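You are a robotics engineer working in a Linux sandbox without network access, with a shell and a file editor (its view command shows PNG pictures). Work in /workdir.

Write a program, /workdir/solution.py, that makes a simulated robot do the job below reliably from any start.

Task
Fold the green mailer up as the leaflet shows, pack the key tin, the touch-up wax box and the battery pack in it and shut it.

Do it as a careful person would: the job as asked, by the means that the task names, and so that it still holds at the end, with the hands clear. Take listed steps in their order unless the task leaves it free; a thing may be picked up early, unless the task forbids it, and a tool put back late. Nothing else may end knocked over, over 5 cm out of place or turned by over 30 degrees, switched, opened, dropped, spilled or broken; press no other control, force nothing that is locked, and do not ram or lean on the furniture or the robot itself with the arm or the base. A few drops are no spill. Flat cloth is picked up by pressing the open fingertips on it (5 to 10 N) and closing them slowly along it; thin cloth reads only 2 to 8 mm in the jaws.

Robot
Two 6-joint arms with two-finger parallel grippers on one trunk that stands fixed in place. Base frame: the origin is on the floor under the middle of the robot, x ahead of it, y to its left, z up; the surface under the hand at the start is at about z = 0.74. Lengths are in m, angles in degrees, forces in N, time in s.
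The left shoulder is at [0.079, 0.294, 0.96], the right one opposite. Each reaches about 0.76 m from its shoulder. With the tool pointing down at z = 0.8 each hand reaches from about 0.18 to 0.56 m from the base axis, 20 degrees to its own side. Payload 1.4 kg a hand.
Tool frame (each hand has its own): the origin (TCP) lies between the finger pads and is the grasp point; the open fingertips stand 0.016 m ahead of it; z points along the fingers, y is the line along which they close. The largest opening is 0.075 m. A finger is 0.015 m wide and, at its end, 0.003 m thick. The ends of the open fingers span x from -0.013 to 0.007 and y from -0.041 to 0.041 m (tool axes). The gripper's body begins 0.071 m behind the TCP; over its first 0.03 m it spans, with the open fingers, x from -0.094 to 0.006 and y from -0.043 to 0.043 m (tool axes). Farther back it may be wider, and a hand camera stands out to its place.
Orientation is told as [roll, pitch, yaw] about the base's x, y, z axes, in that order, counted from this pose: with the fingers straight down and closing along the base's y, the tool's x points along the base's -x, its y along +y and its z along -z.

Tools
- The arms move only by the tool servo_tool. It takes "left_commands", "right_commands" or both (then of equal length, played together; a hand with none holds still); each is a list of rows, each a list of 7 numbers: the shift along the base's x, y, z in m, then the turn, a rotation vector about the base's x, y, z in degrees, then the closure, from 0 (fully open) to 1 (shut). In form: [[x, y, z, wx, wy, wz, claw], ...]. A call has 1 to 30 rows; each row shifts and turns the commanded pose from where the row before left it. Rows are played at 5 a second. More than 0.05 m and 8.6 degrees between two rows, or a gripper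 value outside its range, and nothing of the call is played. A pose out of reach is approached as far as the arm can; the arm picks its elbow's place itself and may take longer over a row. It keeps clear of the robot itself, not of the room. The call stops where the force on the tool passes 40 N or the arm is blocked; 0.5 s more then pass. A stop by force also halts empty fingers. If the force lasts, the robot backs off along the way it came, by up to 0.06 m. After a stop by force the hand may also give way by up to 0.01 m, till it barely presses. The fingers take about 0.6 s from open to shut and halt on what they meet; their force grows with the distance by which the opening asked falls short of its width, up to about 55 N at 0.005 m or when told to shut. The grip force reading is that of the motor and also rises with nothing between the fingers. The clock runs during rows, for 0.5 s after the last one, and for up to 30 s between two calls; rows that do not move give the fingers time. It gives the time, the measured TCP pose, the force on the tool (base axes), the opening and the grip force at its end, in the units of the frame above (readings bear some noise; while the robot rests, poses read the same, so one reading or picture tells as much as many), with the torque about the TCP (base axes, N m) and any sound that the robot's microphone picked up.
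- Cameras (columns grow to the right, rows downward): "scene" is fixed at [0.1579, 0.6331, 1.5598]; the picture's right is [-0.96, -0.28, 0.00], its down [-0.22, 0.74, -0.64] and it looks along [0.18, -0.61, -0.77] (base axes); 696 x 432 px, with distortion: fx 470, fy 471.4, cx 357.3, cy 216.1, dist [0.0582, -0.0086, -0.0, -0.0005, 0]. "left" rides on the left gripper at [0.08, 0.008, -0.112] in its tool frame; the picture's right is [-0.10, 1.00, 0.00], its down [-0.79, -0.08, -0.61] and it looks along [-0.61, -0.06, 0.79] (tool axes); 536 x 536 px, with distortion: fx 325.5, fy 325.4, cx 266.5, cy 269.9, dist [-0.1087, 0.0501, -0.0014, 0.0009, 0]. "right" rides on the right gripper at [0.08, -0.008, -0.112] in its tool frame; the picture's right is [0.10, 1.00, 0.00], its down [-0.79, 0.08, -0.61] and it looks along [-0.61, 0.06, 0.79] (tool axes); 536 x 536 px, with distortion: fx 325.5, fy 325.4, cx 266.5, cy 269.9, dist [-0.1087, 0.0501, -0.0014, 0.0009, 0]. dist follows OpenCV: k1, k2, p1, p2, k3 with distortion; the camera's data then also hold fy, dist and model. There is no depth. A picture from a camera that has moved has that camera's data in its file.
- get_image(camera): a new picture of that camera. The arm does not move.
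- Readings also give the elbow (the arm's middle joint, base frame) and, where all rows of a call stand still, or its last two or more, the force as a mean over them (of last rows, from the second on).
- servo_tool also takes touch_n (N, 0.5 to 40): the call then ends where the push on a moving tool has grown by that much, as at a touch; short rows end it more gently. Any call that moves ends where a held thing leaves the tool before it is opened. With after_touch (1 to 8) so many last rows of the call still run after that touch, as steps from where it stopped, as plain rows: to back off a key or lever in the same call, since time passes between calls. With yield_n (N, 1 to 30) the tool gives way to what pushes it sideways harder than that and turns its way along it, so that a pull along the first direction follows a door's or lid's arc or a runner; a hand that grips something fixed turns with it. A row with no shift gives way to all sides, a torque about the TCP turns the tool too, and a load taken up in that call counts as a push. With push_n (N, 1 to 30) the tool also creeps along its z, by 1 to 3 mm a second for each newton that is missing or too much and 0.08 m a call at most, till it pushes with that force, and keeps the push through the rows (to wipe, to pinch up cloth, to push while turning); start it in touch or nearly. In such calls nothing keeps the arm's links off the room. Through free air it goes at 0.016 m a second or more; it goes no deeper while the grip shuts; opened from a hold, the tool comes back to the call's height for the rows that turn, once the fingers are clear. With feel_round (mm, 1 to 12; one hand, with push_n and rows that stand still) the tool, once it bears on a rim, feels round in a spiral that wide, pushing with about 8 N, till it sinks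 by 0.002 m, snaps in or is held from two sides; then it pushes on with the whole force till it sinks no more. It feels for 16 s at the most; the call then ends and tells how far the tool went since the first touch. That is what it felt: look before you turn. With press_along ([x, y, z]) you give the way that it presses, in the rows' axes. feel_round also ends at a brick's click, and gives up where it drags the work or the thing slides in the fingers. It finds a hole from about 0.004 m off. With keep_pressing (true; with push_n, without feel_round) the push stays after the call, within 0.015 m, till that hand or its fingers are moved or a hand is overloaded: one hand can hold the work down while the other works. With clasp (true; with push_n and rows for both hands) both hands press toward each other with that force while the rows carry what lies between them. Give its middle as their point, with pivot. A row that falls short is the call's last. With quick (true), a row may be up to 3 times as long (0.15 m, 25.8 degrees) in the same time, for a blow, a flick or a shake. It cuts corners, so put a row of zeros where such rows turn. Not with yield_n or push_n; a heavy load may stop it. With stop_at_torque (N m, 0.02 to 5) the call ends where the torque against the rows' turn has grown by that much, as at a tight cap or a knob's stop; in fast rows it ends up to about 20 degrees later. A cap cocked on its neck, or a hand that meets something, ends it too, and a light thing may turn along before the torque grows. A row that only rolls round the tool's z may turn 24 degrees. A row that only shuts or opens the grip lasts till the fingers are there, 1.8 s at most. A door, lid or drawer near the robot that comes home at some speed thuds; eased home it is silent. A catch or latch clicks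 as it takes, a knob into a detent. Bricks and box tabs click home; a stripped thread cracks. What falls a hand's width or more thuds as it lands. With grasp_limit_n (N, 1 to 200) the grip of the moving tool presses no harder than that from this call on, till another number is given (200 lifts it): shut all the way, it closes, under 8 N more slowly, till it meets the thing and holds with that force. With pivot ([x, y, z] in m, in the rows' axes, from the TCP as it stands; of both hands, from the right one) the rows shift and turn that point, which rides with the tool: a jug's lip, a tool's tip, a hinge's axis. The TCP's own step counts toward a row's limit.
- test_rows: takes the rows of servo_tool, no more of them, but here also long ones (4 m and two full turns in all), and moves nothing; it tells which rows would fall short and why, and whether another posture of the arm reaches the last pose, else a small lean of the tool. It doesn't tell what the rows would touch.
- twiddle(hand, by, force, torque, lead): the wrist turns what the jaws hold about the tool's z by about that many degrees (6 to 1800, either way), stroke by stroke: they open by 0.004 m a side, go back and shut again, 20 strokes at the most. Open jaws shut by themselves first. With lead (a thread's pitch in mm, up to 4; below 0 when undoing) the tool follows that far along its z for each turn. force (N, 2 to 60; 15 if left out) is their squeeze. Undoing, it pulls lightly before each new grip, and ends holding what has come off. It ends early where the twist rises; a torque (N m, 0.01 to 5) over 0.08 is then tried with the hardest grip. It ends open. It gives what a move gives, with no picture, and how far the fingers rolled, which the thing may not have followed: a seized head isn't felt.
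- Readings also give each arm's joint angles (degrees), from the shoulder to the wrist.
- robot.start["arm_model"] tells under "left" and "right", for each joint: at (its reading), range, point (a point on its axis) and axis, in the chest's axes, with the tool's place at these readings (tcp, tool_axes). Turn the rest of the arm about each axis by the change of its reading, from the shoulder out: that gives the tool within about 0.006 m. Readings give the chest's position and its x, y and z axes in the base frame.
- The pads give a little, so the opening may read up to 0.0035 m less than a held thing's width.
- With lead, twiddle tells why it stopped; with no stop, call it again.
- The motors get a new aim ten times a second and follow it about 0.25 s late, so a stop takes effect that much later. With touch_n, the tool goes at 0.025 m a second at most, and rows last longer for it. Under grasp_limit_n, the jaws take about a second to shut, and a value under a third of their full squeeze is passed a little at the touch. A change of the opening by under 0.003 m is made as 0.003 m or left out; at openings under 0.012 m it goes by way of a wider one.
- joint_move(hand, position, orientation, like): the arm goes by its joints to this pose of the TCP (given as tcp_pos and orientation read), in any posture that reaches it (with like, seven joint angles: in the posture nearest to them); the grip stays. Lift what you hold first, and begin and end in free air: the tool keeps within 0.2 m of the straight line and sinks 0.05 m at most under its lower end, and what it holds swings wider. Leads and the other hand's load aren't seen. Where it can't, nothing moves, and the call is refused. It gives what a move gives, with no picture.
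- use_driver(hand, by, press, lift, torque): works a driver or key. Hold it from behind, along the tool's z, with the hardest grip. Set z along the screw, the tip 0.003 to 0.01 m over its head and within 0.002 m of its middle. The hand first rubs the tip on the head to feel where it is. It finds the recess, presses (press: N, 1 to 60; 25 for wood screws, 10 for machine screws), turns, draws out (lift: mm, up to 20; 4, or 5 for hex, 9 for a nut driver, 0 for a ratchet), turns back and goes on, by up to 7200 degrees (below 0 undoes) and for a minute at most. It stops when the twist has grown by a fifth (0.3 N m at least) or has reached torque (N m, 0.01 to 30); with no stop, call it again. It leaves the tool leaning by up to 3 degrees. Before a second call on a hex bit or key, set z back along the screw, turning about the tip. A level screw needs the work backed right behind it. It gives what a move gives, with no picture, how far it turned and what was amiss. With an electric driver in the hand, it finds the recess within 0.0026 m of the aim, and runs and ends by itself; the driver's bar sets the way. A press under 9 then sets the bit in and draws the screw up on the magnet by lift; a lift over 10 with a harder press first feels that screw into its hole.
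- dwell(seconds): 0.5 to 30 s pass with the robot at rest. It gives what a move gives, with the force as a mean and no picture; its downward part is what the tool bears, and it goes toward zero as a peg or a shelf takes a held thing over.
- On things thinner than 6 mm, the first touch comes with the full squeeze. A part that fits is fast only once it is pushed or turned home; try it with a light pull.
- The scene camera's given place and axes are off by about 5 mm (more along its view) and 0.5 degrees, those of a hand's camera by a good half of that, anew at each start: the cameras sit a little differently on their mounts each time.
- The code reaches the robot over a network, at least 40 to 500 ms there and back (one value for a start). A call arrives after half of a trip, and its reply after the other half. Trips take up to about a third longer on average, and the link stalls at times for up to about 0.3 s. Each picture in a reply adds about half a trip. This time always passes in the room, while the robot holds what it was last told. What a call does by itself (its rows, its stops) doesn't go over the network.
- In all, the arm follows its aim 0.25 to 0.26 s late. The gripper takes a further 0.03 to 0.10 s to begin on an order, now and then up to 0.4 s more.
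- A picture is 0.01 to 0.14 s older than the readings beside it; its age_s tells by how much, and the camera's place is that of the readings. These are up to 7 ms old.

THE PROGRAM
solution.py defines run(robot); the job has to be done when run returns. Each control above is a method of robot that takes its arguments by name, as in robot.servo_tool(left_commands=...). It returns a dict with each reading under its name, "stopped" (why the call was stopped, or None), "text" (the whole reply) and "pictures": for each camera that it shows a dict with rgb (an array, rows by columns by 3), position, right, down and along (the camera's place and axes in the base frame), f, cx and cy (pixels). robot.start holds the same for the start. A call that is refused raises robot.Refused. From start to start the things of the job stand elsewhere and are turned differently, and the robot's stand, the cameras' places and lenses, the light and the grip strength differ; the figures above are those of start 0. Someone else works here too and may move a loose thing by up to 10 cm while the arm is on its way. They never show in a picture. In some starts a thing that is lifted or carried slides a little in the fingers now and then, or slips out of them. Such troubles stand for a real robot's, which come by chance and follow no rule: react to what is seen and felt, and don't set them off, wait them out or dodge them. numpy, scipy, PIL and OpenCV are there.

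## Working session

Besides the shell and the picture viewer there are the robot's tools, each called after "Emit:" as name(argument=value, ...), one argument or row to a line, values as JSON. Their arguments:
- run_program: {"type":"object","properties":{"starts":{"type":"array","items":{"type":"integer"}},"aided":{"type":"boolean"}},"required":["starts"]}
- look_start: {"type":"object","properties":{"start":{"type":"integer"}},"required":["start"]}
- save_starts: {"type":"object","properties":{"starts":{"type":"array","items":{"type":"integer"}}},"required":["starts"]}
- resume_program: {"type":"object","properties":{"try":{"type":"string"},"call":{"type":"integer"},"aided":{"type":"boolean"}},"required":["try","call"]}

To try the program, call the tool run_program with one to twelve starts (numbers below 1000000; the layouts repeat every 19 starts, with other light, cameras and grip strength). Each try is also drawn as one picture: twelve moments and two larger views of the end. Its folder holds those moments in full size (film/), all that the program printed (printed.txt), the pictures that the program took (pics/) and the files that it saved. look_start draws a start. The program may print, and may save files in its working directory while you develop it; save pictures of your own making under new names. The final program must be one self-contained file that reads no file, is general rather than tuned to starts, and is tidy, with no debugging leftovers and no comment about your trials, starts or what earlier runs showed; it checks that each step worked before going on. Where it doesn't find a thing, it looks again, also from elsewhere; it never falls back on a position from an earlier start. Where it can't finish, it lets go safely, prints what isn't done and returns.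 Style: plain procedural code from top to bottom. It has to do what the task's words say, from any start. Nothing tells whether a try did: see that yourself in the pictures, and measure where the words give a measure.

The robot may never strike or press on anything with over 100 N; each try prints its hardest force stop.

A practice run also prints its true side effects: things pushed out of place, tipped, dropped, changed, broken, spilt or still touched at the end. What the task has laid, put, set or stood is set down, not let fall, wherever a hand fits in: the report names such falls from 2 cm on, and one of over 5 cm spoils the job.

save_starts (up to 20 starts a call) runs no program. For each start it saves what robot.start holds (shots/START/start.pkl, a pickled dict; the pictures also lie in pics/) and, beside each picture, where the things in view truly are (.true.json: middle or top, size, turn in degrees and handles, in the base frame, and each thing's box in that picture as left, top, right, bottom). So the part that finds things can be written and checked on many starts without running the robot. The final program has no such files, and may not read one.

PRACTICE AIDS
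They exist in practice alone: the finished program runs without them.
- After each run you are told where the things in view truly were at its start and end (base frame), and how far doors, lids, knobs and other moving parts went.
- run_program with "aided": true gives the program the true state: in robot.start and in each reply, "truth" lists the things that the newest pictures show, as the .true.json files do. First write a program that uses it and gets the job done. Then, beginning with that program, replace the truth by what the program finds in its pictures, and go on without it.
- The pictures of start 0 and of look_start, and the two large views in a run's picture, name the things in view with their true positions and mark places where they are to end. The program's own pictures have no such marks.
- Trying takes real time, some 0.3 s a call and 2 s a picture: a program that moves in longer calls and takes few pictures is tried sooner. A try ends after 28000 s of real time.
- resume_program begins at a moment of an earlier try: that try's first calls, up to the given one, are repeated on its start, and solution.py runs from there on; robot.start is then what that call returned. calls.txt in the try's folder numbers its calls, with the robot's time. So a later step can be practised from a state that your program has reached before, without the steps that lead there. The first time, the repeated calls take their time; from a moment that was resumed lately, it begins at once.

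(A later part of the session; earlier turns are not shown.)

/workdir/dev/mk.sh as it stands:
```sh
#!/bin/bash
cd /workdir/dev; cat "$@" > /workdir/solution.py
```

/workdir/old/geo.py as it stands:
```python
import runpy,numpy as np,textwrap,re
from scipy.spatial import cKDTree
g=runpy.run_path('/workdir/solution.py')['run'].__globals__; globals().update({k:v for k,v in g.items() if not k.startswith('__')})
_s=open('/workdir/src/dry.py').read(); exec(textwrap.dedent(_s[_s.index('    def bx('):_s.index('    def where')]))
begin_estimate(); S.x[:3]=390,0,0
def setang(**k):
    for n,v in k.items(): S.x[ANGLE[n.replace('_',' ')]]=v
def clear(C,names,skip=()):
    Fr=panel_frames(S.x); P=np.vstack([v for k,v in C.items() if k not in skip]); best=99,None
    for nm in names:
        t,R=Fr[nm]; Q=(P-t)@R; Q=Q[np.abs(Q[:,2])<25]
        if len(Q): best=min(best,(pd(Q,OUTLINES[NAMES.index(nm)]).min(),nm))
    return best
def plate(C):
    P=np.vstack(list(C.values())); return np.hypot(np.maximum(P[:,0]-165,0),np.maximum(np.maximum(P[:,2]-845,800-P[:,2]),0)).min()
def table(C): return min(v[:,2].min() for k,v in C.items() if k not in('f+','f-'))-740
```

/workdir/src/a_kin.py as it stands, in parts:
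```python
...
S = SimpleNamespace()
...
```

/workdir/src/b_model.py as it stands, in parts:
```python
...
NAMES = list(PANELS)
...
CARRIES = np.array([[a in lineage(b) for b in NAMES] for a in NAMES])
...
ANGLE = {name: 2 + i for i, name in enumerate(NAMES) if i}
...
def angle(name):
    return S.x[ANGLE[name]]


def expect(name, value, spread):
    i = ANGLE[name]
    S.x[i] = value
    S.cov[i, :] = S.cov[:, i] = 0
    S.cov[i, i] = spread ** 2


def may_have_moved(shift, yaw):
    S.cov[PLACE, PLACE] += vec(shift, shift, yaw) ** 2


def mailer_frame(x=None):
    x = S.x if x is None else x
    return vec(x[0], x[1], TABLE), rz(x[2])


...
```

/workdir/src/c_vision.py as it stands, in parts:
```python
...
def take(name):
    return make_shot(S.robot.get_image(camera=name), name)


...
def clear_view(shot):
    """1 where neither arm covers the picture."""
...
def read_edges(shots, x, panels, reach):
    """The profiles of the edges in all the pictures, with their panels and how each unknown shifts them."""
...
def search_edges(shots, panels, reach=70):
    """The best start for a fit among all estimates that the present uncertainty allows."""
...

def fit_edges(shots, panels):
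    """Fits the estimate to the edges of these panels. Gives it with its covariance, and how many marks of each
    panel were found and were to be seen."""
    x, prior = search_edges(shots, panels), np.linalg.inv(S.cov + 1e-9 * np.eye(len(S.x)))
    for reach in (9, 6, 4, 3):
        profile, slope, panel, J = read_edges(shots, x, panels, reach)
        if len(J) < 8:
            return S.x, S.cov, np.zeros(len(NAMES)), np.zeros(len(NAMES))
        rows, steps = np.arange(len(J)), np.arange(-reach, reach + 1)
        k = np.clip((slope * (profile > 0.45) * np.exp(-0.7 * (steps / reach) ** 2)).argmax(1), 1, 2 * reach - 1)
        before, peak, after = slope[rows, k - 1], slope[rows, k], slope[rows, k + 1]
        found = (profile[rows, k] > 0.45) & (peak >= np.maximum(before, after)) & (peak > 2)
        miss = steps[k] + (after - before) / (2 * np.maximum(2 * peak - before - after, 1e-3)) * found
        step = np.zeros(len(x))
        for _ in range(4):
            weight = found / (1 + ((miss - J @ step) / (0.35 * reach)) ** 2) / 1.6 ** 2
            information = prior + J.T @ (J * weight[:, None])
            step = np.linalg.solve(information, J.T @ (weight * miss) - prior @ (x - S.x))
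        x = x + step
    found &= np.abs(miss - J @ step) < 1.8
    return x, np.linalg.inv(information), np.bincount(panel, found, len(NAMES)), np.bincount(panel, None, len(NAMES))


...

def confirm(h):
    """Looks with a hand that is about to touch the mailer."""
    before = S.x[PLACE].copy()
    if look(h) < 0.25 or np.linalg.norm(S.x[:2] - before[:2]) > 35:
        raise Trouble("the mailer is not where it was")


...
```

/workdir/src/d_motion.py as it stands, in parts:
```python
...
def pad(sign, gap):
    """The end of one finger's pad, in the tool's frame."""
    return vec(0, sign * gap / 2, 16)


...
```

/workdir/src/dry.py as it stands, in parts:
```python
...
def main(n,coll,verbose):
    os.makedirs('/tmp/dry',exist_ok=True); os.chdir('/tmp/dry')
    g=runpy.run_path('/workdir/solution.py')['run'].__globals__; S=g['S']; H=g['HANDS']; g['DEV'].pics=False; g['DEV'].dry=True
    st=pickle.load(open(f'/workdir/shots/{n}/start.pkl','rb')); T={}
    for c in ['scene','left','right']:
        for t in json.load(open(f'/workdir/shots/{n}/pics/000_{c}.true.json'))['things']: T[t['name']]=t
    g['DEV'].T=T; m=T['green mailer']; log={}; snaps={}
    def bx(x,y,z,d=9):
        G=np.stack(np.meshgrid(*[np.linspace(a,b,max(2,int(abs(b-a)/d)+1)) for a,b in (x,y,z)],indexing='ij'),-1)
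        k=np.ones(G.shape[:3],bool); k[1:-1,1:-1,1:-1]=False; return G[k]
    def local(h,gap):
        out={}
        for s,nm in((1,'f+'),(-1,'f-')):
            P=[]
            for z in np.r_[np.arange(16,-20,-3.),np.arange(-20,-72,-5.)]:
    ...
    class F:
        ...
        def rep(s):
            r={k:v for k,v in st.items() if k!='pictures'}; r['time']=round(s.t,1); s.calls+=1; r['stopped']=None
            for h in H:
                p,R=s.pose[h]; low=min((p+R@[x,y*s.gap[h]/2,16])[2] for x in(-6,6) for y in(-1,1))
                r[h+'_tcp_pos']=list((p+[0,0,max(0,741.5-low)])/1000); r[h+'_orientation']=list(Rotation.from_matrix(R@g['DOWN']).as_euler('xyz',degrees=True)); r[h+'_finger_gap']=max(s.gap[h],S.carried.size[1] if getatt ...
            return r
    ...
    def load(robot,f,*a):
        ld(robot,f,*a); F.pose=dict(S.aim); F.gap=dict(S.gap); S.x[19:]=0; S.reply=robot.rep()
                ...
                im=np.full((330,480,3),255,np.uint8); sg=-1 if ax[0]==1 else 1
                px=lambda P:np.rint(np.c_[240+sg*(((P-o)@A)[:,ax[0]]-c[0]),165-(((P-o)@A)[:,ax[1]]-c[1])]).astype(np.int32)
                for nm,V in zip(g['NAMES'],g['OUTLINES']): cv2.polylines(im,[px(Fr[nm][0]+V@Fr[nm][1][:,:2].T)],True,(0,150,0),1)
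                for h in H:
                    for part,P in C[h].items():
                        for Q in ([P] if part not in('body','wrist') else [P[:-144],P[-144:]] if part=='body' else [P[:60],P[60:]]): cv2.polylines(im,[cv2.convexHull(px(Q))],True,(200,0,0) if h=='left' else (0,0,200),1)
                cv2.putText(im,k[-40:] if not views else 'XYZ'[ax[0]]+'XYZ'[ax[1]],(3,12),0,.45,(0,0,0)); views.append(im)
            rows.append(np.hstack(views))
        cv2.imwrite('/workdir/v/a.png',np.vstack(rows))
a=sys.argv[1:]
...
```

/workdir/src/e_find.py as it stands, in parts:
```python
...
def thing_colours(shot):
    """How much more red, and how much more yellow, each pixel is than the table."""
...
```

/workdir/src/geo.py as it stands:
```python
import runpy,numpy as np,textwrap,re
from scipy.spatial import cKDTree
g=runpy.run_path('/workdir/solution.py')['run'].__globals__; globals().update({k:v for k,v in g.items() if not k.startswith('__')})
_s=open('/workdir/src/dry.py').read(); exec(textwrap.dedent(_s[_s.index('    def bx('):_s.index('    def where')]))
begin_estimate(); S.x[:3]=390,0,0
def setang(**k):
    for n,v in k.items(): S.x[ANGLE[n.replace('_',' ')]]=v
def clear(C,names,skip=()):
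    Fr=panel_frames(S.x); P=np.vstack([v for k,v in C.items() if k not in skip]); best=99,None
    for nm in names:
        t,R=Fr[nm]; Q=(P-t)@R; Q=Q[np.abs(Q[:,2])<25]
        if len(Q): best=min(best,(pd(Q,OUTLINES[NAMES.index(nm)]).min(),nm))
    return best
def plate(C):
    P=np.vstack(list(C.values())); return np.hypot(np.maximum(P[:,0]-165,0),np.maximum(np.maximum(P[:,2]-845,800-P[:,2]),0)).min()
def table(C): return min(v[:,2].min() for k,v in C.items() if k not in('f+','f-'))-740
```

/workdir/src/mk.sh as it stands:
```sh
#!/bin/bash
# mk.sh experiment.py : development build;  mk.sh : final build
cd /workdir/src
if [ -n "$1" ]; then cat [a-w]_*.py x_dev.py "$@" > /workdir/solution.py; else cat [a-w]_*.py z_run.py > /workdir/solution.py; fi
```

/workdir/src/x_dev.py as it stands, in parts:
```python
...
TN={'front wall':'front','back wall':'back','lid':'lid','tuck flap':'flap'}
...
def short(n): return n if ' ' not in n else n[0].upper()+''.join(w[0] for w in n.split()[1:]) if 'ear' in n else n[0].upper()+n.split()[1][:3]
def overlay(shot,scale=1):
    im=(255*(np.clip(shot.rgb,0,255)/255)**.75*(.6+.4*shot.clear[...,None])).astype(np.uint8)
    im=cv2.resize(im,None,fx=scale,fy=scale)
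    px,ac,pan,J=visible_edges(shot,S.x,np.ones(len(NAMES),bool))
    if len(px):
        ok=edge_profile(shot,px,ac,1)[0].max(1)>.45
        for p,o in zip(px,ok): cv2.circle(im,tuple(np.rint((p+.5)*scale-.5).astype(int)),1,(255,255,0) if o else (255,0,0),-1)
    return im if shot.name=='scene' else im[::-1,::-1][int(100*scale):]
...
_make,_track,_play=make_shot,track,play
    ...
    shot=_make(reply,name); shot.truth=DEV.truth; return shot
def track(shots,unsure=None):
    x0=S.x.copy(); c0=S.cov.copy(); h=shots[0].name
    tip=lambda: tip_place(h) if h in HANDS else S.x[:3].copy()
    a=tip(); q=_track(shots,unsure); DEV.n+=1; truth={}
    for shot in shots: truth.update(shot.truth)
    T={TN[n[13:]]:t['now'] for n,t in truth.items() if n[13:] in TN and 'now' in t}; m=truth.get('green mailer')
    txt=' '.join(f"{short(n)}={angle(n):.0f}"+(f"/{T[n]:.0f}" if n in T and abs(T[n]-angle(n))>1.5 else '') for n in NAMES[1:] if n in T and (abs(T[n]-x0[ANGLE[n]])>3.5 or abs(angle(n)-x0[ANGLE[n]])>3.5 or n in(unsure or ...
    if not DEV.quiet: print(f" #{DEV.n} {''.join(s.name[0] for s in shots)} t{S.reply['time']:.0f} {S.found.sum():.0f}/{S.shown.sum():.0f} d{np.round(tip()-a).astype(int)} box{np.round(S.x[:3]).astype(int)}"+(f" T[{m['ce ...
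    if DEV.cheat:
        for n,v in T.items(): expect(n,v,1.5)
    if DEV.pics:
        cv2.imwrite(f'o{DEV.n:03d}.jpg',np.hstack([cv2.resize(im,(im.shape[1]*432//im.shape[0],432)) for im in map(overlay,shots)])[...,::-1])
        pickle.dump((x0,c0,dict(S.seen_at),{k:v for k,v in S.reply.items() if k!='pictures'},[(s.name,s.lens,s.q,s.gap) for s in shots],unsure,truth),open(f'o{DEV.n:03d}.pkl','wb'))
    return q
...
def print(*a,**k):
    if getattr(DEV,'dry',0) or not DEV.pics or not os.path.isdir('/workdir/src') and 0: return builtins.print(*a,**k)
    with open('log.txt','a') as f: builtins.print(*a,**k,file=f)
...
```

```bash
cd /workdir/runs; ls -l --time-style=full-iso 059_start3/o001.pkl 059_start3/log.txt 059_start18/o001.pkl 059_start18/log.txt | cut -c30-; cut -c1-165 059_start18/log.txt | grep -v "^  TRUE  $" | uniq | sed -n '12,200p'; ls 059_start3/pics | grep png | sed -n '16,32p' | tr '\n' ' '
```

```text
808 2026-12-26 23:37:17.559713984 +0000 059_start18/log.txt
535 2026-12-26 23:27:29.341689038 +0000 059_start18/o001.pkl
574 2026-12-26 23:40:26.801848850 +0000 059_start3/log.txt
818 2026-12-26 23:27:37.261262922 +0000 059_start3/o001.pkl
 #12 r t39 106/128 d[ 1 -2  1] box[296 100  -3] T[290 95 -5] 
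 #13 r t41 69/97 d[-1 -1 -1] box[296 101  -3] T[290 95 -5] 
    key [509 329  19] 0.97 0.70 [ 507  317 -162]
    tou [481 -97  -4] 0.60 0.88 [ 470 -107  175]
    bat [ 439 -220   67] 0.99 [ 427 -229 -115]
 #14 s t47 312/341 d[0 0 0] box[296 102  -3] T[290 95 -5] 
    tou [482 -99  -3] 0.52 0.64 [ 470 -107  175]
    tou [482 -99  -2] 0.51 0.64 [ 470 -107  175]
   r t57 aim[ 197.5 -188.9    6.5] at[ 197.2 -188.5    7.2] F[ 1. -1. -0.] gap31.2
    tou [ 520 -156    0] 0.49 0.59 [ 507 -167  178]
making room round the mailer: the touch-up wax box is not where it was
    key [509 329  19] 0.97 0.70 [ 507  317 -162]
    tou [ 518 -156    0] 0.62 0.93 [ 507 -167  178]
    tou [ 519 -156   -1] 0.62 0.93 [ 507 -167  178]
    bat [ 439 -219   67] 0.99 [ 427 -229 -115]
 #15 s t70 319/341 d[0 0 0] box[296 102  -3] T[290 95 -5] 
    bat [ 437 -225   66] 1.00 [ 427 -229 -115]
   r t80 aim[ 160.  -317.6    6.5] at[ 158.5 -317.3    9.6] F[-0.  0.  1.] gap29.1
making room round the mailer: the battery pack is not where it was
    key [509 329  20] 0.96 0.70 [ 507  317 -162]
    tou [ 518 -156   -1] 0.62 0.93 [ 507 -167  178]
    bat [ 485 -224    1] 0.90 [ 473 -234  179]
 #16 s t95 322/341 d[0 0 0] box[296 102  -3] T[290 95 -5] 
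== DONE making room round the mailer t 94.7 call 56
 #17 l t99 133/155 d[ 0 -1  0] box[296 102  -3] T[290 95 -5] 
   l t102 aim[60.5 82.5 -1.8] at[65.4 78.4  2.8] F[-2.  1.  8.] gap0.0
 #18 r t106 96/116 d[-1  0  1] box[297 102  -3] T[290 95 -5] 
   r t110 aim[ 60.3 -90.7  -7.3] at[ 66.  -78.9   2.4] F[ 2.  3. 10.] gap0.0
   l t112 aim[61.  74.6 -0. ] at[64.9 81.4  2.5] F[-0.  6. 12.] gap0.0
   r t112 aim[  57.5 -100.5   -8.7] at[ 64.8 -76.    1.4] F[2. 5. 7.] gap0.0
 #19 lr t116 414/461 d[ 0 -9 -1] box[295  60  -1] T[288 54 -2] 
== DONE squaring the blank up t 115.7 call 67
 #20 r t122 75/93 d[ 3 -2 -3] box[294  59  -1] T[288 54 -2] 
   r t126 aim[  6.6  85.5 -28.6] at[ 13.8 112.6  -0.5] F[ 0. -1. 14.] gap0.0
 #21 l t130 46/56 d[ 2 -3  0] box[293  61  -1] T[288 54 -2] 
   l t132 aim[ -0.  234.6  -4. ] at[  1.7 235.2  -1. ] F[ 1.  1. 12.] gap45.8
   l t134 aim[  0.  204.6  -1. ] at[  1.2 227.1  -0.7] F[2. 9. 9.] gap46.5
   l t139 aim[  0.  167.1  58.9] at[  1.2 183.   59.3] F[-1.  6.  8.] gap46.3
  TRUE  Linn=70 Ltop=5 x=288 y=54 yaw=-2
 #22 l t141 82/89 d[ 0  1 -1] box[292  61  -1] T[288 54 -2] Linn=33
 #23 lr t146 410/462 d[-2  2 -1] box[295  59  -1] T[288 54 -2] Linn=33
== DONE bending a side up to hold it by t 146.3 call 84
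   l t157 aim[ -9.2 173.3  91.2] at[-15.4 171.2  89.9] F[4. 1. 0.] gap2.1
  TRUE  front=5 Linn=60 Lout=-3 Ltop=7 x=362 y=29 tilt=30
   r t165 aim[128. -68. 140.] at[126.8 -69.  140.5] F[ 6. -1. -4.] gap0.0
  TRUE  Lfe=2 Lout=2 Rwin=2 x=358 yaw=-4
  TRUE  Linn=33 Lout=0 Ltop=2 x=356 yaw=-9 tilt=27
   l t176 aim[-117.4   45.6   -7.7] at[-91.9  32.    2.6] F[ 2. -1. 11.] gap0.0
  TRUE  back=6 front=38 Rwin=10 x=368 y=31 yaw=-1 tilt=39
   r t182 aim[-34.4 -68.  235.1] at[-33.  -68.9 237.9] F[ 6.  0. -2.] gap0.0
  TRUE  front=80 lid=4 Rwin=5 x=329 tilt=81
  TRUE  back=1 front=36 lid=1 Rwin=2 x=367 tilt=36
   l t193 aim[-58.9  69.3 -20.4] at[-19.7  48.8   1. ] F[-1. -0. 15.] gap0.0
  109 r t197 aim[ 17.3 -59.6 116.9] at[ 18.8 -58.5 121. ] F[ 5.  1. -0.] gap0.0
  TRUE  back=100 front=34 lid=7 x=369 y=28 yaw=-9 tilt=0
 #24 l t202 92/112 d[ 5  8 -1] box[374  39  -7] T[368 29 -9] Rwin=2
   l t217 aim[ 24.5 192.9  -5. ] at[ 21.  169.8  17.6] F[ 1.  1. 24.] gap3.4
  TRUE  back=48 Linn=60 Ltop=-1 lid=1 x=363 y=16
  161 r t225 aim[ -4.3 -90.4  -2.5] at[-10.5 -62.9  30.3] F[ 0. -6. 27.] gap0.0
  TRUE  back=150 Lbe=-28 lid=27 Rbe=-28
 #25 l t230 17/37 d[-4  4 -1] box[377  36  -7] T[363 16 -10] back=96/84 lid=5/14 Lbe=-0/-14 Ltop=20/-1 Linn=45/60 Rbe=-0/-14
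 #26 lr t240 315/502 d[0 3 0] box[360  28 -15] T[348 21 -17] front=29 back=85 lid=12 Lbe=-0/-14 Rbe=-0/-14
== DONE raising the back wall t 240.4 call 127
 #27 r t245 82/116 d[ 5 -1  0] box[358  28 -15] T[348 21 -17] front=30/33 Rbe=-0/-14
   r t249 aim[  -8.4 -101.4  -25.4] at[ 17.8 -67.5  -2.1] F[-2. -2. 26.] gap0.0
 #28 l t252 75/93 d[ 4  1 -1] box[354  29 -16] T[348 21 -17] Rbe=-0/-14
  158 l t260 aim[-8.9 60.8 17.8] at[ 2.4 48.5 31.9] F[-8.  2. 20.] gap29.6
  TRUE  back=81 front=150 Lbe=-14 Lfe=-38 lid=13 Rbe=-14 Rfe=-38 x=359 y=22 yaw=-23
 #29 l t265 74/153 d[-27 -13   0] box[377  26 -22] T[359 22 -23] front=103/80 back=84/81 Lfe=0/-18 Rfe=-0/-18 Rbe=-0/-14
 #30 lr t271 179/459 d[7 2 0] box[375  25 -21] T[358 21 -23] front=75/80 Lfe=0/-18 Rfe=-0/-18 Rbe=-0/-14
 #31 s t277 82/206 d[ 1  4 -1] box[371  28 -24] T[358 21 -23] Rfe=-0/-18 Rbe=-0/-14
 #32 slr t280 152/358 d[-1  5  2] box[369  29 -21] T[358 21 -23] Lfe=0/-18 Lbe=-0/-14 Rfe=-0/-18 Rbe=-0/-14
 #33 slr t284 93/249 d[ 2  4 -1] box[372  28 -24] T[358 21 -23] Lfe=0/-18 Lbe=-0/-14 Rfe=-0/-18 Rbe=-0/-14
 #34 slr t288 232/579 d[2 1 1] box[368  27 -21] T[358 21 -23] front=76/80 Lfe=0/-18 Rfe=-0/-18 Rbe=-0/-14
Not done: the mailer was not found, and what comes after it.
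031_right.png 033_right.png 035_right.png 039_scene.png 041_left.png 042_right.png 045_right.png 055_right.png 058_scene.png 060_left.png 061_right.png 064_left.png 065_right.png 067_left.png 068_right.png 071_left.png 074_right.png 
```

```bash
cd /workdir/src; cat > ../dev/rp.py <<'E'
"""replay helpers"""
import sys; sys.path.insert(0,'/workdir/src')
from geo import *
import pickle,glob
def restore(run,k):
    run=glob.glob(f'/workdir/runs/{run}*')[0]
    x0,c0,seen,reply,sh,unsure,truth=pickle.load(open(f'{run}/o{k:03d}.pkl','rb'))
    S.reply=reply; shots=[]
    for name,lens,q,gap in sh:
        S.x,S.cov,S.seen_at=x0.copy(),c0.copy(),dict(seen)
        s=g['_make']({'pictures':{name:lens}},name); s.q,s.gap=q,gap; S.x,S.cov,S.seen_at=x0.copy(),c0.copy(),dict(seen); s.clear=clear_view(s); shots.append(s)
    T={TN[n[13:]]:t['now'] for n,t in truth.items() if n[13:] in TN and 'now' in t}; m=truth.get('green mailer')
    return shots,unsure,T,(np.array([m['centre'][0]*1000,m['centre'][1]*1000,m['yaw']+90]) if m else None)
def report(tag,q,T,m,lim=3.5):
    print(tag,f'q{q:.2f} {S.found.sum():.0f}/{S.shown.sum():.0f}',np.round(S.x[:3]-m).astype(int) if m is not None else '',' '.join(f'{short(n)}={angle(n):.0f}/{v:.0f}' for n,v in T.items() if abs(angle(n)-v)>lim))
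def show(shots,f='/workdir/v/a.png',scale=1.5):
    ims=[overlay(s,scale) for s in shots]; H=max(i.shape[0] for i in ims)
    cv2.imwrite(f,np.hstack([np.pad(i,((0,H-i.shape[0]),(0,0),(0,0))) for i in ims])[...,::-1])
E
cat > /tmp/a.py <<'E'
sys=__import__('sys'); sys.path.insert(0,'/workdir/dev')
from rp import *
for run,ks in (('059_start3',(25,29,33,36,39,41,28,31,32,35,38)),('059_start18',(26,30,29))):
  for k in ks:
    shots,unsure,T,m=restore(run,k)
    for n,v in T.items():
        if abs(v-angle(n))>3: expect(n,v+np.random.default_rng(k).normal()*3,5)
    q=g['_track'](shots,None); report(f'{run} {k}',q,T,m)
shots,unsure,T,m=restore('059_start3',39)
for n,v in T.items(): expect(n,v,3)
g['_track'](shots); show(shots)
E
python3 /tmp/a.py; cd ..; ls runs/059_start18/pics | grep png | sed -n '16,26p' | tr '\n' ' '
```

```text
033_right.png 037_scene.png 039_right.png 049_right.png 054_scene.png 056_right.png 067_right.png 071_scene.png 073_left.png 077_right.png 084_left.png 
```

View /workdir/v/a.png

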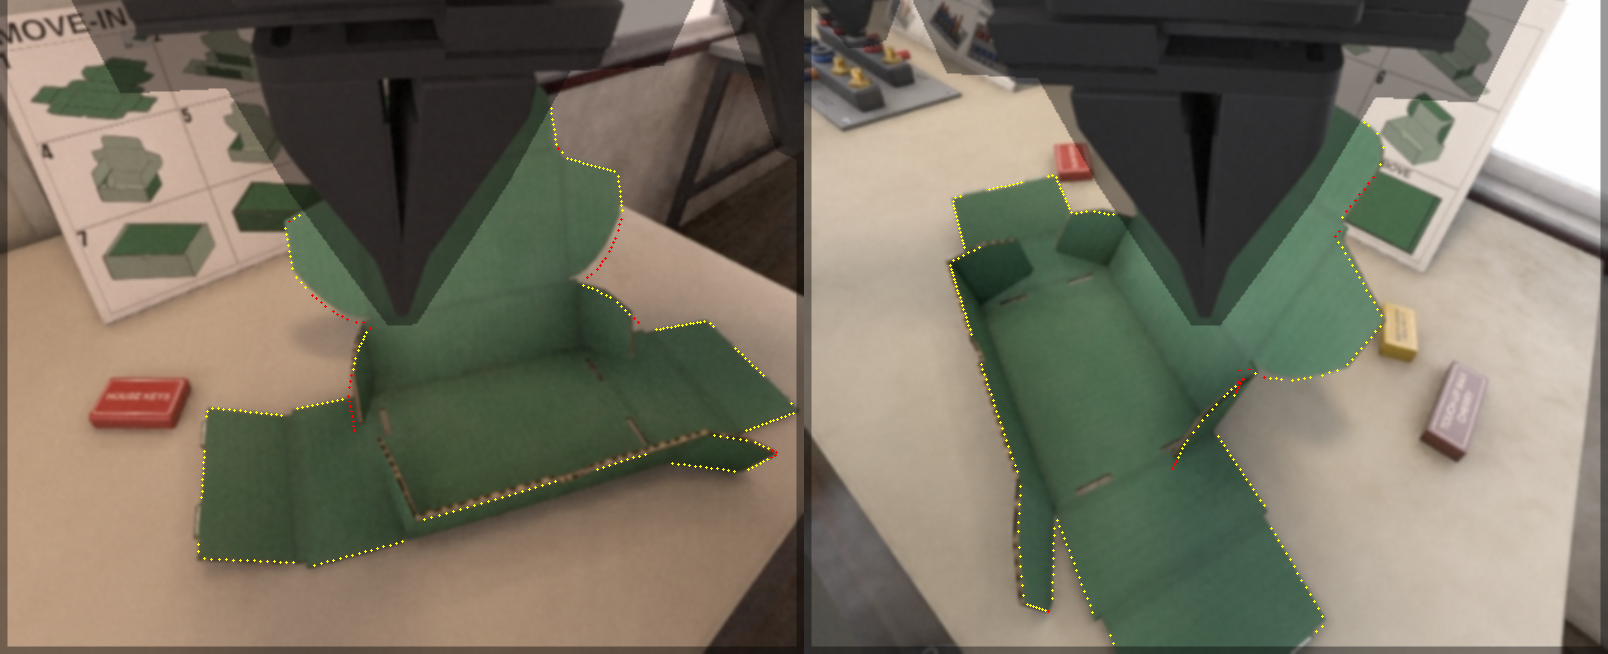

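```bash
cd /workdir/src; rm -f log.txt; echo "import builtins; print=builtins.print; g['DEV'].pics=False" >> geo.py; python3 /tmp/a.py; cat > /tmp/b.py <<'E'
import sys; sys.path.insert(0,'/workdir/dev')
from rp import *
import json
row=[];row2=[]
for f in ('059_start18/pics/039_right','059_start18/pics/049_right','059_start18/pics/067_right','059_start3/pics/055_right','059_start3/pics/058_scene'):
    rgb=cv2.imread(f'/workdir/runs/{f}.png')[...,::-1].copy(); b=cv2.GaussianBlur(rgb.astype(np.float32),(0,0),.8); ex=b[...,1]-b[...,0]
    sh=SimpleNamespace(rgb=b,green=np.clip((ex/(b[...,1]+b[...,0]+8)-.02)/.09,0,1)*(b[...,1]>.97*b[...,2]),clear=np.ones(b.shape[:2])); m=thing_colours(sh)
    o=np.dstack([m['red'],m['yellow'],m['red']*0])*255
    fl=(lambda a:a[::-1,::-1][150:,60:-60]) if 'right' in f else (lambda a:a[:386,140:556])
    row.append(fl(rgb)); row2.append(fl(o.astype(np.uint8)))
cv2.imwrite('/workdir/v/a.png',cv2.resize(np.vstack([np.hstack(row),np.hstack(row2)]),None,fx=.75,fy=.75)[...,::-1])
E
python3 /tmp/b.py
```

```text
059_start3 25 q0.83 418/497 [ 3 -7 -1] 
059_start3 29 q0.65 347/528 [  5 -10  -1] 
059_start3 33 q0.55 294/529 [  5 -11  -1] 
059_start3 36 q0.60 286/476 [ -5 -10  -1] 
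059_start3 39 q0.60 310/513 [ -5 -10  -1] 
059_start3 41 q0.63 287/449 [-5 -9 -1] 
059_start3 28 q0.59 43/70 [-2 -4  1] Lfe=-26/-23
059_start3 31 q0.57 121/210 [  6 -11  -2] 
059_start3 32 q0.69 196/278 [ 4 -9 -2] 
059_start3 35 q0.74 109/141 [-1 -7 -2] 
059_start3 38 q0.66 176/263 [ 0 -9 -2] Rfe=-18/-22
059_start18 26 q0.82 462/557 [6 8 2] 
059_start18 30 q0.52 272/527 [16  5  2] Lfe=-13/-18
059_start18 29 q0.76 43/50 [-3  9  4] 
```

View /workdir/v/a.png

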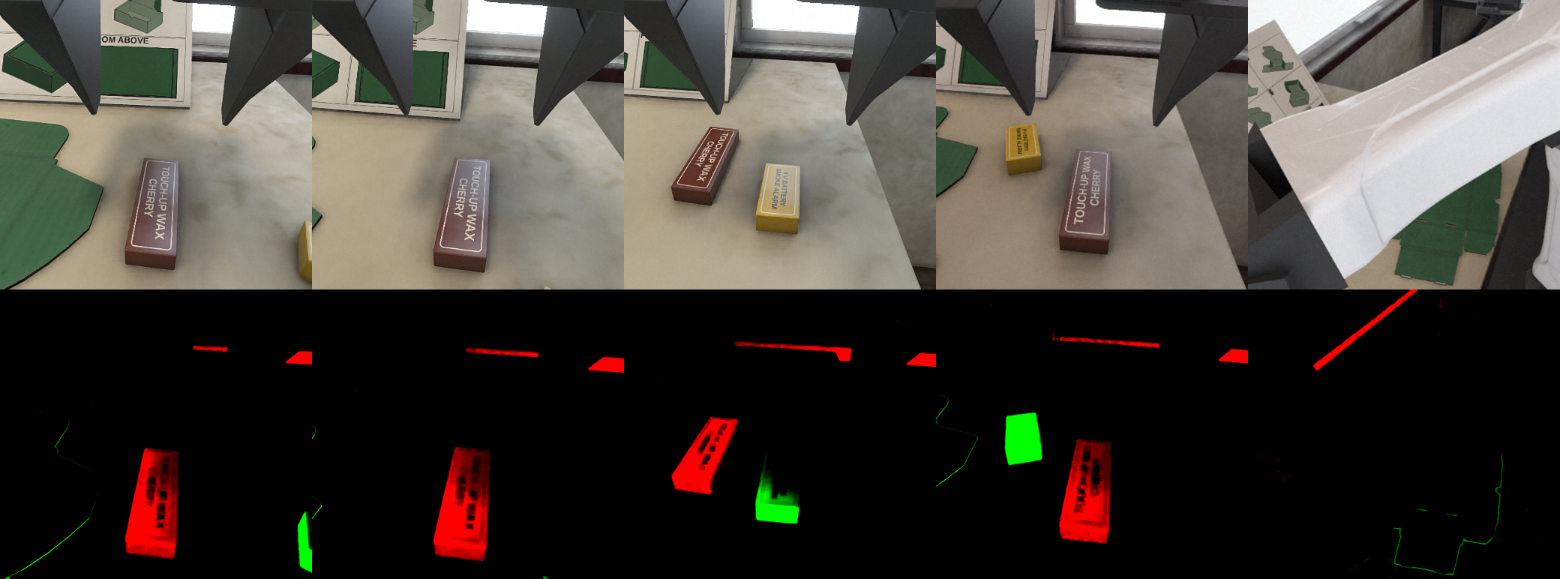

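```bash
cd /workdir/src; cat > /tmp/a.py <<'E'
sys=__import__('sys'); sys.path.insert(0,'/workdir/dev')
from rp import *
shots,unsure,T,m=restore('059_start18',30)
print(S.x[:3],m,np.sqrt(np.diag(S.cov))[:19].round(1),T)
for n,v in T.items(): expect(n,v,3)
S.x[:3]=m+[6,8,1.5]; may_have_moved(3,1)
q=g['_track'](shots); report('',q,T,m); show(shots)
print(S.x[31:43].round(2))
E
python3 /tmp/a.py
```

```text
[376.83  25.87 -22.21] [358.  21. -23.] [3.8 4.  1.1 2.9 0.4 0.5 0.1 0.1 0.1 0.1 1.8 2.2 0.1 0.1 0.1 0.1 0.1 0.1 0.4] {'right wing': 1.3, 'flap': -0.0, 'left wing': 0.1, 'lid': 13.1, 'left front ear': -17.8, 'right back ear': -14.2, 'right front ear': -17.8, 'front': 80.1, 'right outer': 0.0, 'right top': 0.1, 'right inner': 0.1}
 q0.75 417/551 [7 9 2] lid=9/13
[ 0.01  0.14 -0.08 -0.06  0.07  0.17  0.17 -0.08 -0.14 -0.07 -0.29 -0.13]
```

View /workdir/v/a.png

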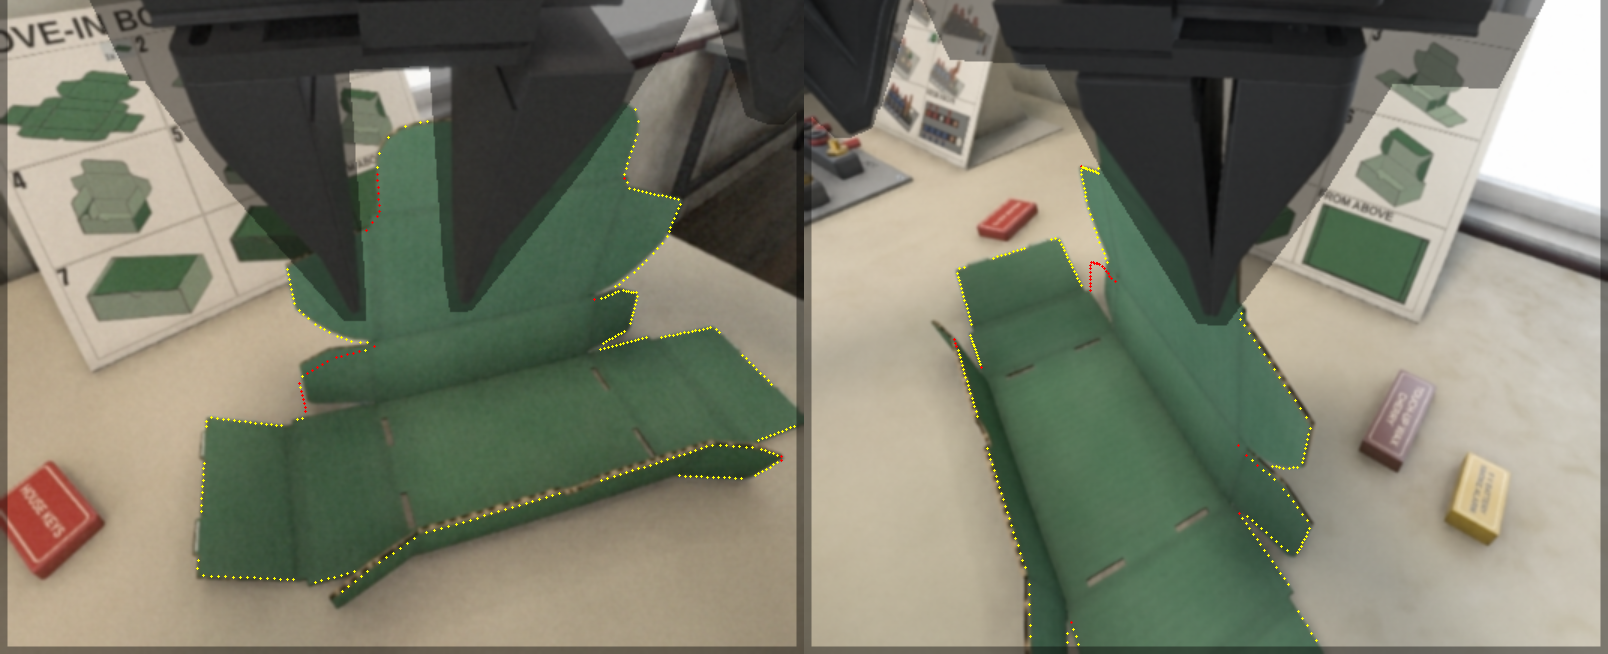

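```bash
cd /workdir/src; python3 - <<'E'
s=open('c_vision.py').read()
old=s[s.index('def fit_edges'):s.index('def confirm')]
new='''def fit_edges(shots, panels, x):
    """Fits the estimate to the edges of these panels, beginning at x. Gives it with its covariance, how many marks
    of each panel were found and were to be seen, and its merit."""
    prior, fit = np.linalg.inv(S.cov + 1e-9 * np.eye(len(x))), None
    for reach in (9, 6, 4, 3):
        profile, slope, panel, J = read_edges(shots, x, panels, reach)
        if len(J) < 8:
            return SimpleNamespace(x=S.x.copy(), cov=S.cov, found=np.zeros(len(NAMES)), shown=np.zeros(len(NAMES)), merit=0)
        rows, steps = np.arange(len(J)), np.arange(-reach, reach + 1)
        k = np.clip((slope * (profile > 0.45) * np.exp(-0.7 * (steps / reach) ** 2)).argmax(1), 1, 2 * reach - 1)
        before, peak, after = slope[rows, k - 1], slope[rows, k], slope[rows, k + 1]
        found = (profile[rows, k] > 0.45) & (peak >= np.maximum(before, after)) & (peak > 2)
        miss = steps[k] + (after - before) / (2 * np.maximum(2 * peak - before - after, 1e-3)) * found
        step = np.zeros(len(x))
        for _ in range(4):
            weight = found / (1 + ((miss - J @ step) / (0.35 * reach)) ** 2) / 1.6 ** 2
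            information = prior + J.T @ (J * weight[:, None])
            step = np.linalg.solve(information, J.T @ (weight * miss) - prior @ (x - S.x))
        x = x + step
    found &= np.abs(miss - J @ step) < 2
    return SimpleNamespace(x=x, cov=np.linalg.inv(information), found=np.bincount(panel, found, len(NAMES)),
                           shown=np.bincount(panel, None, len(NAMES)),
                           merit=(found - 0.25).sum() - 0.6 * (x - S.x) @ prior @ (x - S.x))


def scan_hinge(shots, x, name, panels):
    """Sets a hinge in x to the angle at which the pictures show most of the edges that it carries."""
    i, carried = ANGLE[name], panels & CARRIES[NAMES.index(name)]
    spread, scores = np.sqrt(S.cov[i, i]), []
    values = np.arange(max(S.x[i] - 3 * spread, -35), min(S.x[i] + 3 * spread, 125), 2.0)
    for x[i] in values:
        scores.append((read_edges(shots, x, carried, 2)[0].max(1) - 0.35).sum() - 1.2 * ((x[i] - S.x[i]) / spread) ** 2)
    x[i] = values[np.argmax(scores)] if scores else S.x[i]


def fit_all(shots):
    """Fits of the whole mailer: one made at once, and one hinge by hinge from the parts that are known best."""
    whole = np.ones(len(NAMES), bool)
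    unsure = [i for i in range(1, len(NAMES)) if S.cov[2 + i, 2 + i] > 3 ** 2]
    starts = [search_edges(shots, whole)]
    if unsure:
        sure = ~CARRIES[unsure].any(0)
        starts.append(fit_edges(shots, sure, search_edges(shots, sure)).x)
        for k, i in enumerate(unsure):
            scan_hinge(shots, starts[1], NAMES[i], ~CARRIES[unsure[k + 1:]].any(0))
    return [fit_edges(shots, whole, x) for x in starts]


def track(shots):
    """Brings the estimate up to date with pictures, also where the mailer has moved more than it should have.
    Tells which share of the edges was found."""
    cov, fits = S.cov, []
    for shift, yaw, doubt in ((0, 0, 0), (10, 3, 5), (35, 8, 14)):
        S.cov = cov.copy()
        may_have_moved(shift, yaw)
        fits += [(fit.merit * (1 - doubt / 60) - doubt, fit) for fit in fit_all(shots)]
        best = max(fits, key=lambda entry: entry[0])[1]
        if best.found.sum() > (0.6 if shift else 0.72) * (best.shown.sum() + 9):
            break
    S.x, S.cov, S.found, S.shown = best.x, best.cov, best.found, best.shown
    return (S.found.sum() + 10) / (S.shown.sum() + 20)


def look(name):
    return track([take(name)])


'''
open('c_vision.py','w').write(s.replace(old,new))
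s=open('x_dev.py').read()
s=s.replace("def track(shots,unsure=None):","def track(shots):\n    unsure=[n for n in NAMES[1:] if S.cov[ANGLE[n],ANGLE[n]]>15**2]").replace("_track(shots,unsure)","_track(shots)")
open('x_dev.py','w').write(s)
s=open('b_model.py').read()
s=s.replace('''def mailer_frame(''','''def may_have_bent(spread, *names):
    i = [ANGLE[name] for name in names]
    S.cov[i, i] += spread ** 2


def mailer_frame(''')
open('b_model.py','w').write(s)
E
./mk.sh z_run.py; cat > /tmp/a.py <<'E'
sys=__import__('sys'); sys.path.insert(0,'/workdir/dev')
from rp import *
import time
for run,off,ks in (('059_start3',[2,-7,-1],(25,29,33,36,39,41,28,31,32,35,38,37,40)),('059_start18',[6,8,1.5],(26,30,29))):
  for k in ks:
   for seed in (0,1):
    shots,unsure,T,m=restore(run,k); rng=np.random.default_rng(k+seed*99)
    for a,b in (('left back ear','right back ear'),('right back ear','left back ear')):
        if a not in T and T.get(b,9)<0: T[a]=T[b]
    for n in NAMES[1:]:
        v=T.get(n,angle(n))
        sp=40 if 'ear' in n and v>30 or n in unsure_ else 6 if abs(v)>5 else 1.5 if n in('lid','flap') or 'wing' in n else 0 if 0 else .5
        expect(n,(75 if 'ear' in n and sp==40 and n!='right front ear' else v+rng.normal()*min(sp,6)*.8) if not(n=='right front ear' and k>=31 and run[-1]=='3') else 75,sp if not(n=='right front ear' and k>=31 and run[-1]=='3') else 40)
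    S.x[:3]=m+off+rng.normal(size=3)*[4,4,1.5]; may_have_moved(4,1.5); t=time.time()
    q=g['_track'](shots); report(f'{run[4:]} {k} {"".join(s.name[0] for s in shots)} {time.time()-t:.0f}s',q,T,m+off,4)
E
sed -i 's/ or n in unsure_//' /tmp/a.py; python3 /tmp/a.py
```

```text
start3 25 lr 1s q0.82 415/496 [ 1 -1  0] 
start3 25 lr 1s q0.85 427/496 [1 0 0] 
start3 29 lr 1s q0.83 475/566 [0 1 0] 
start3 29 lr 1s q0.83 477/566 [-1  1  0] 
start3 33 lr 1s q0.80 426/526 [0 0 0] 
start3 33 lr 1s q0.80 425/527 [-1  0  0] 
start3 36 lr 1s q0.79 357/444 [-2 -1  0] Lfe=85/80
start3 36 lr 1s q0.81 364/442 [-2 -1  0] Lfe=86/80
start3 39 lr 2s q0.83 428/509 [-4 -1  0] 
start3 39 lr 2s q0.83 428/510 [-3 -1  0] 
start3 41 lr 2s q0.82 377/453 [-3  2  0] 
start3 41 lr 2s q0.82 376/453 [-3  1  0] 
start3 28 l 0s q0.77 48/55 [-3  2  1] Lbe=-5/-10
start3 28 l 1s q0.67 48/67 [-4  1  1] front=71/80 Lfe=-31/-23 Lbe=-2/-10
start3 31 r 0s q0.85 193/219 [-3 -2  0] 
start3 31 r 0s q0.86 203/228 [-2 -1 -1] 
start3 32 r 1s q0.82 241/285 [-2 -3 -1] Lbe=-18/-9
start3 32 r 1s q0.83 229/268 [ 2 -4 -1] Lfe=-13/-23 Lbe=-5/-9
start3 35 l 1s q0.72 111/147 [-1  0 -1] Rbe=78/74 Rfe=75/-23
start3 35 l 1s q0.79 116/140 [ 2  3 -1] Rbe=69/74 Lfe=85/81 Rfe=75/-23
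start3 38 l 2s q0.65 163/248 [-1 -1 -1] Rbe=94/73 Rfe=75/-22 Linn=25/29
start3 38 l 2s q0.69 176/248 [ 1 -1 -1] Rbe=58/73 Rfe=75/-22
start3 37 r 1s q0.82 220/262 [ 1 -4  0] 
start3 37 r 1s q0.82 222/263 [ 1 -4  0] 
start3 40 l 1s q0.75 190/248 [-1 -3 -1] Rfe=75/-22
start3 40 l 1s q0.77 198/249 [-1 -2  0] Rfe=75/-22
start18 26 lr 1s q0.82 459/553 [0 0 0] 
start18 26 lr 1s q0.83 469/556 [0 0 0] 
start18 30 lr 1s q0.82 480/576 [-1  2  0] 
start18 30 lr 1s q0.81 473/575 [-1  1  0] 
start18 29 l 0s q0.83 50/52 [-2  1  0] 
start18 29 l 0s q0.81 49/53 [ 0  2 -1] Rbe=-6/-14 Lfe=-10/-18
```

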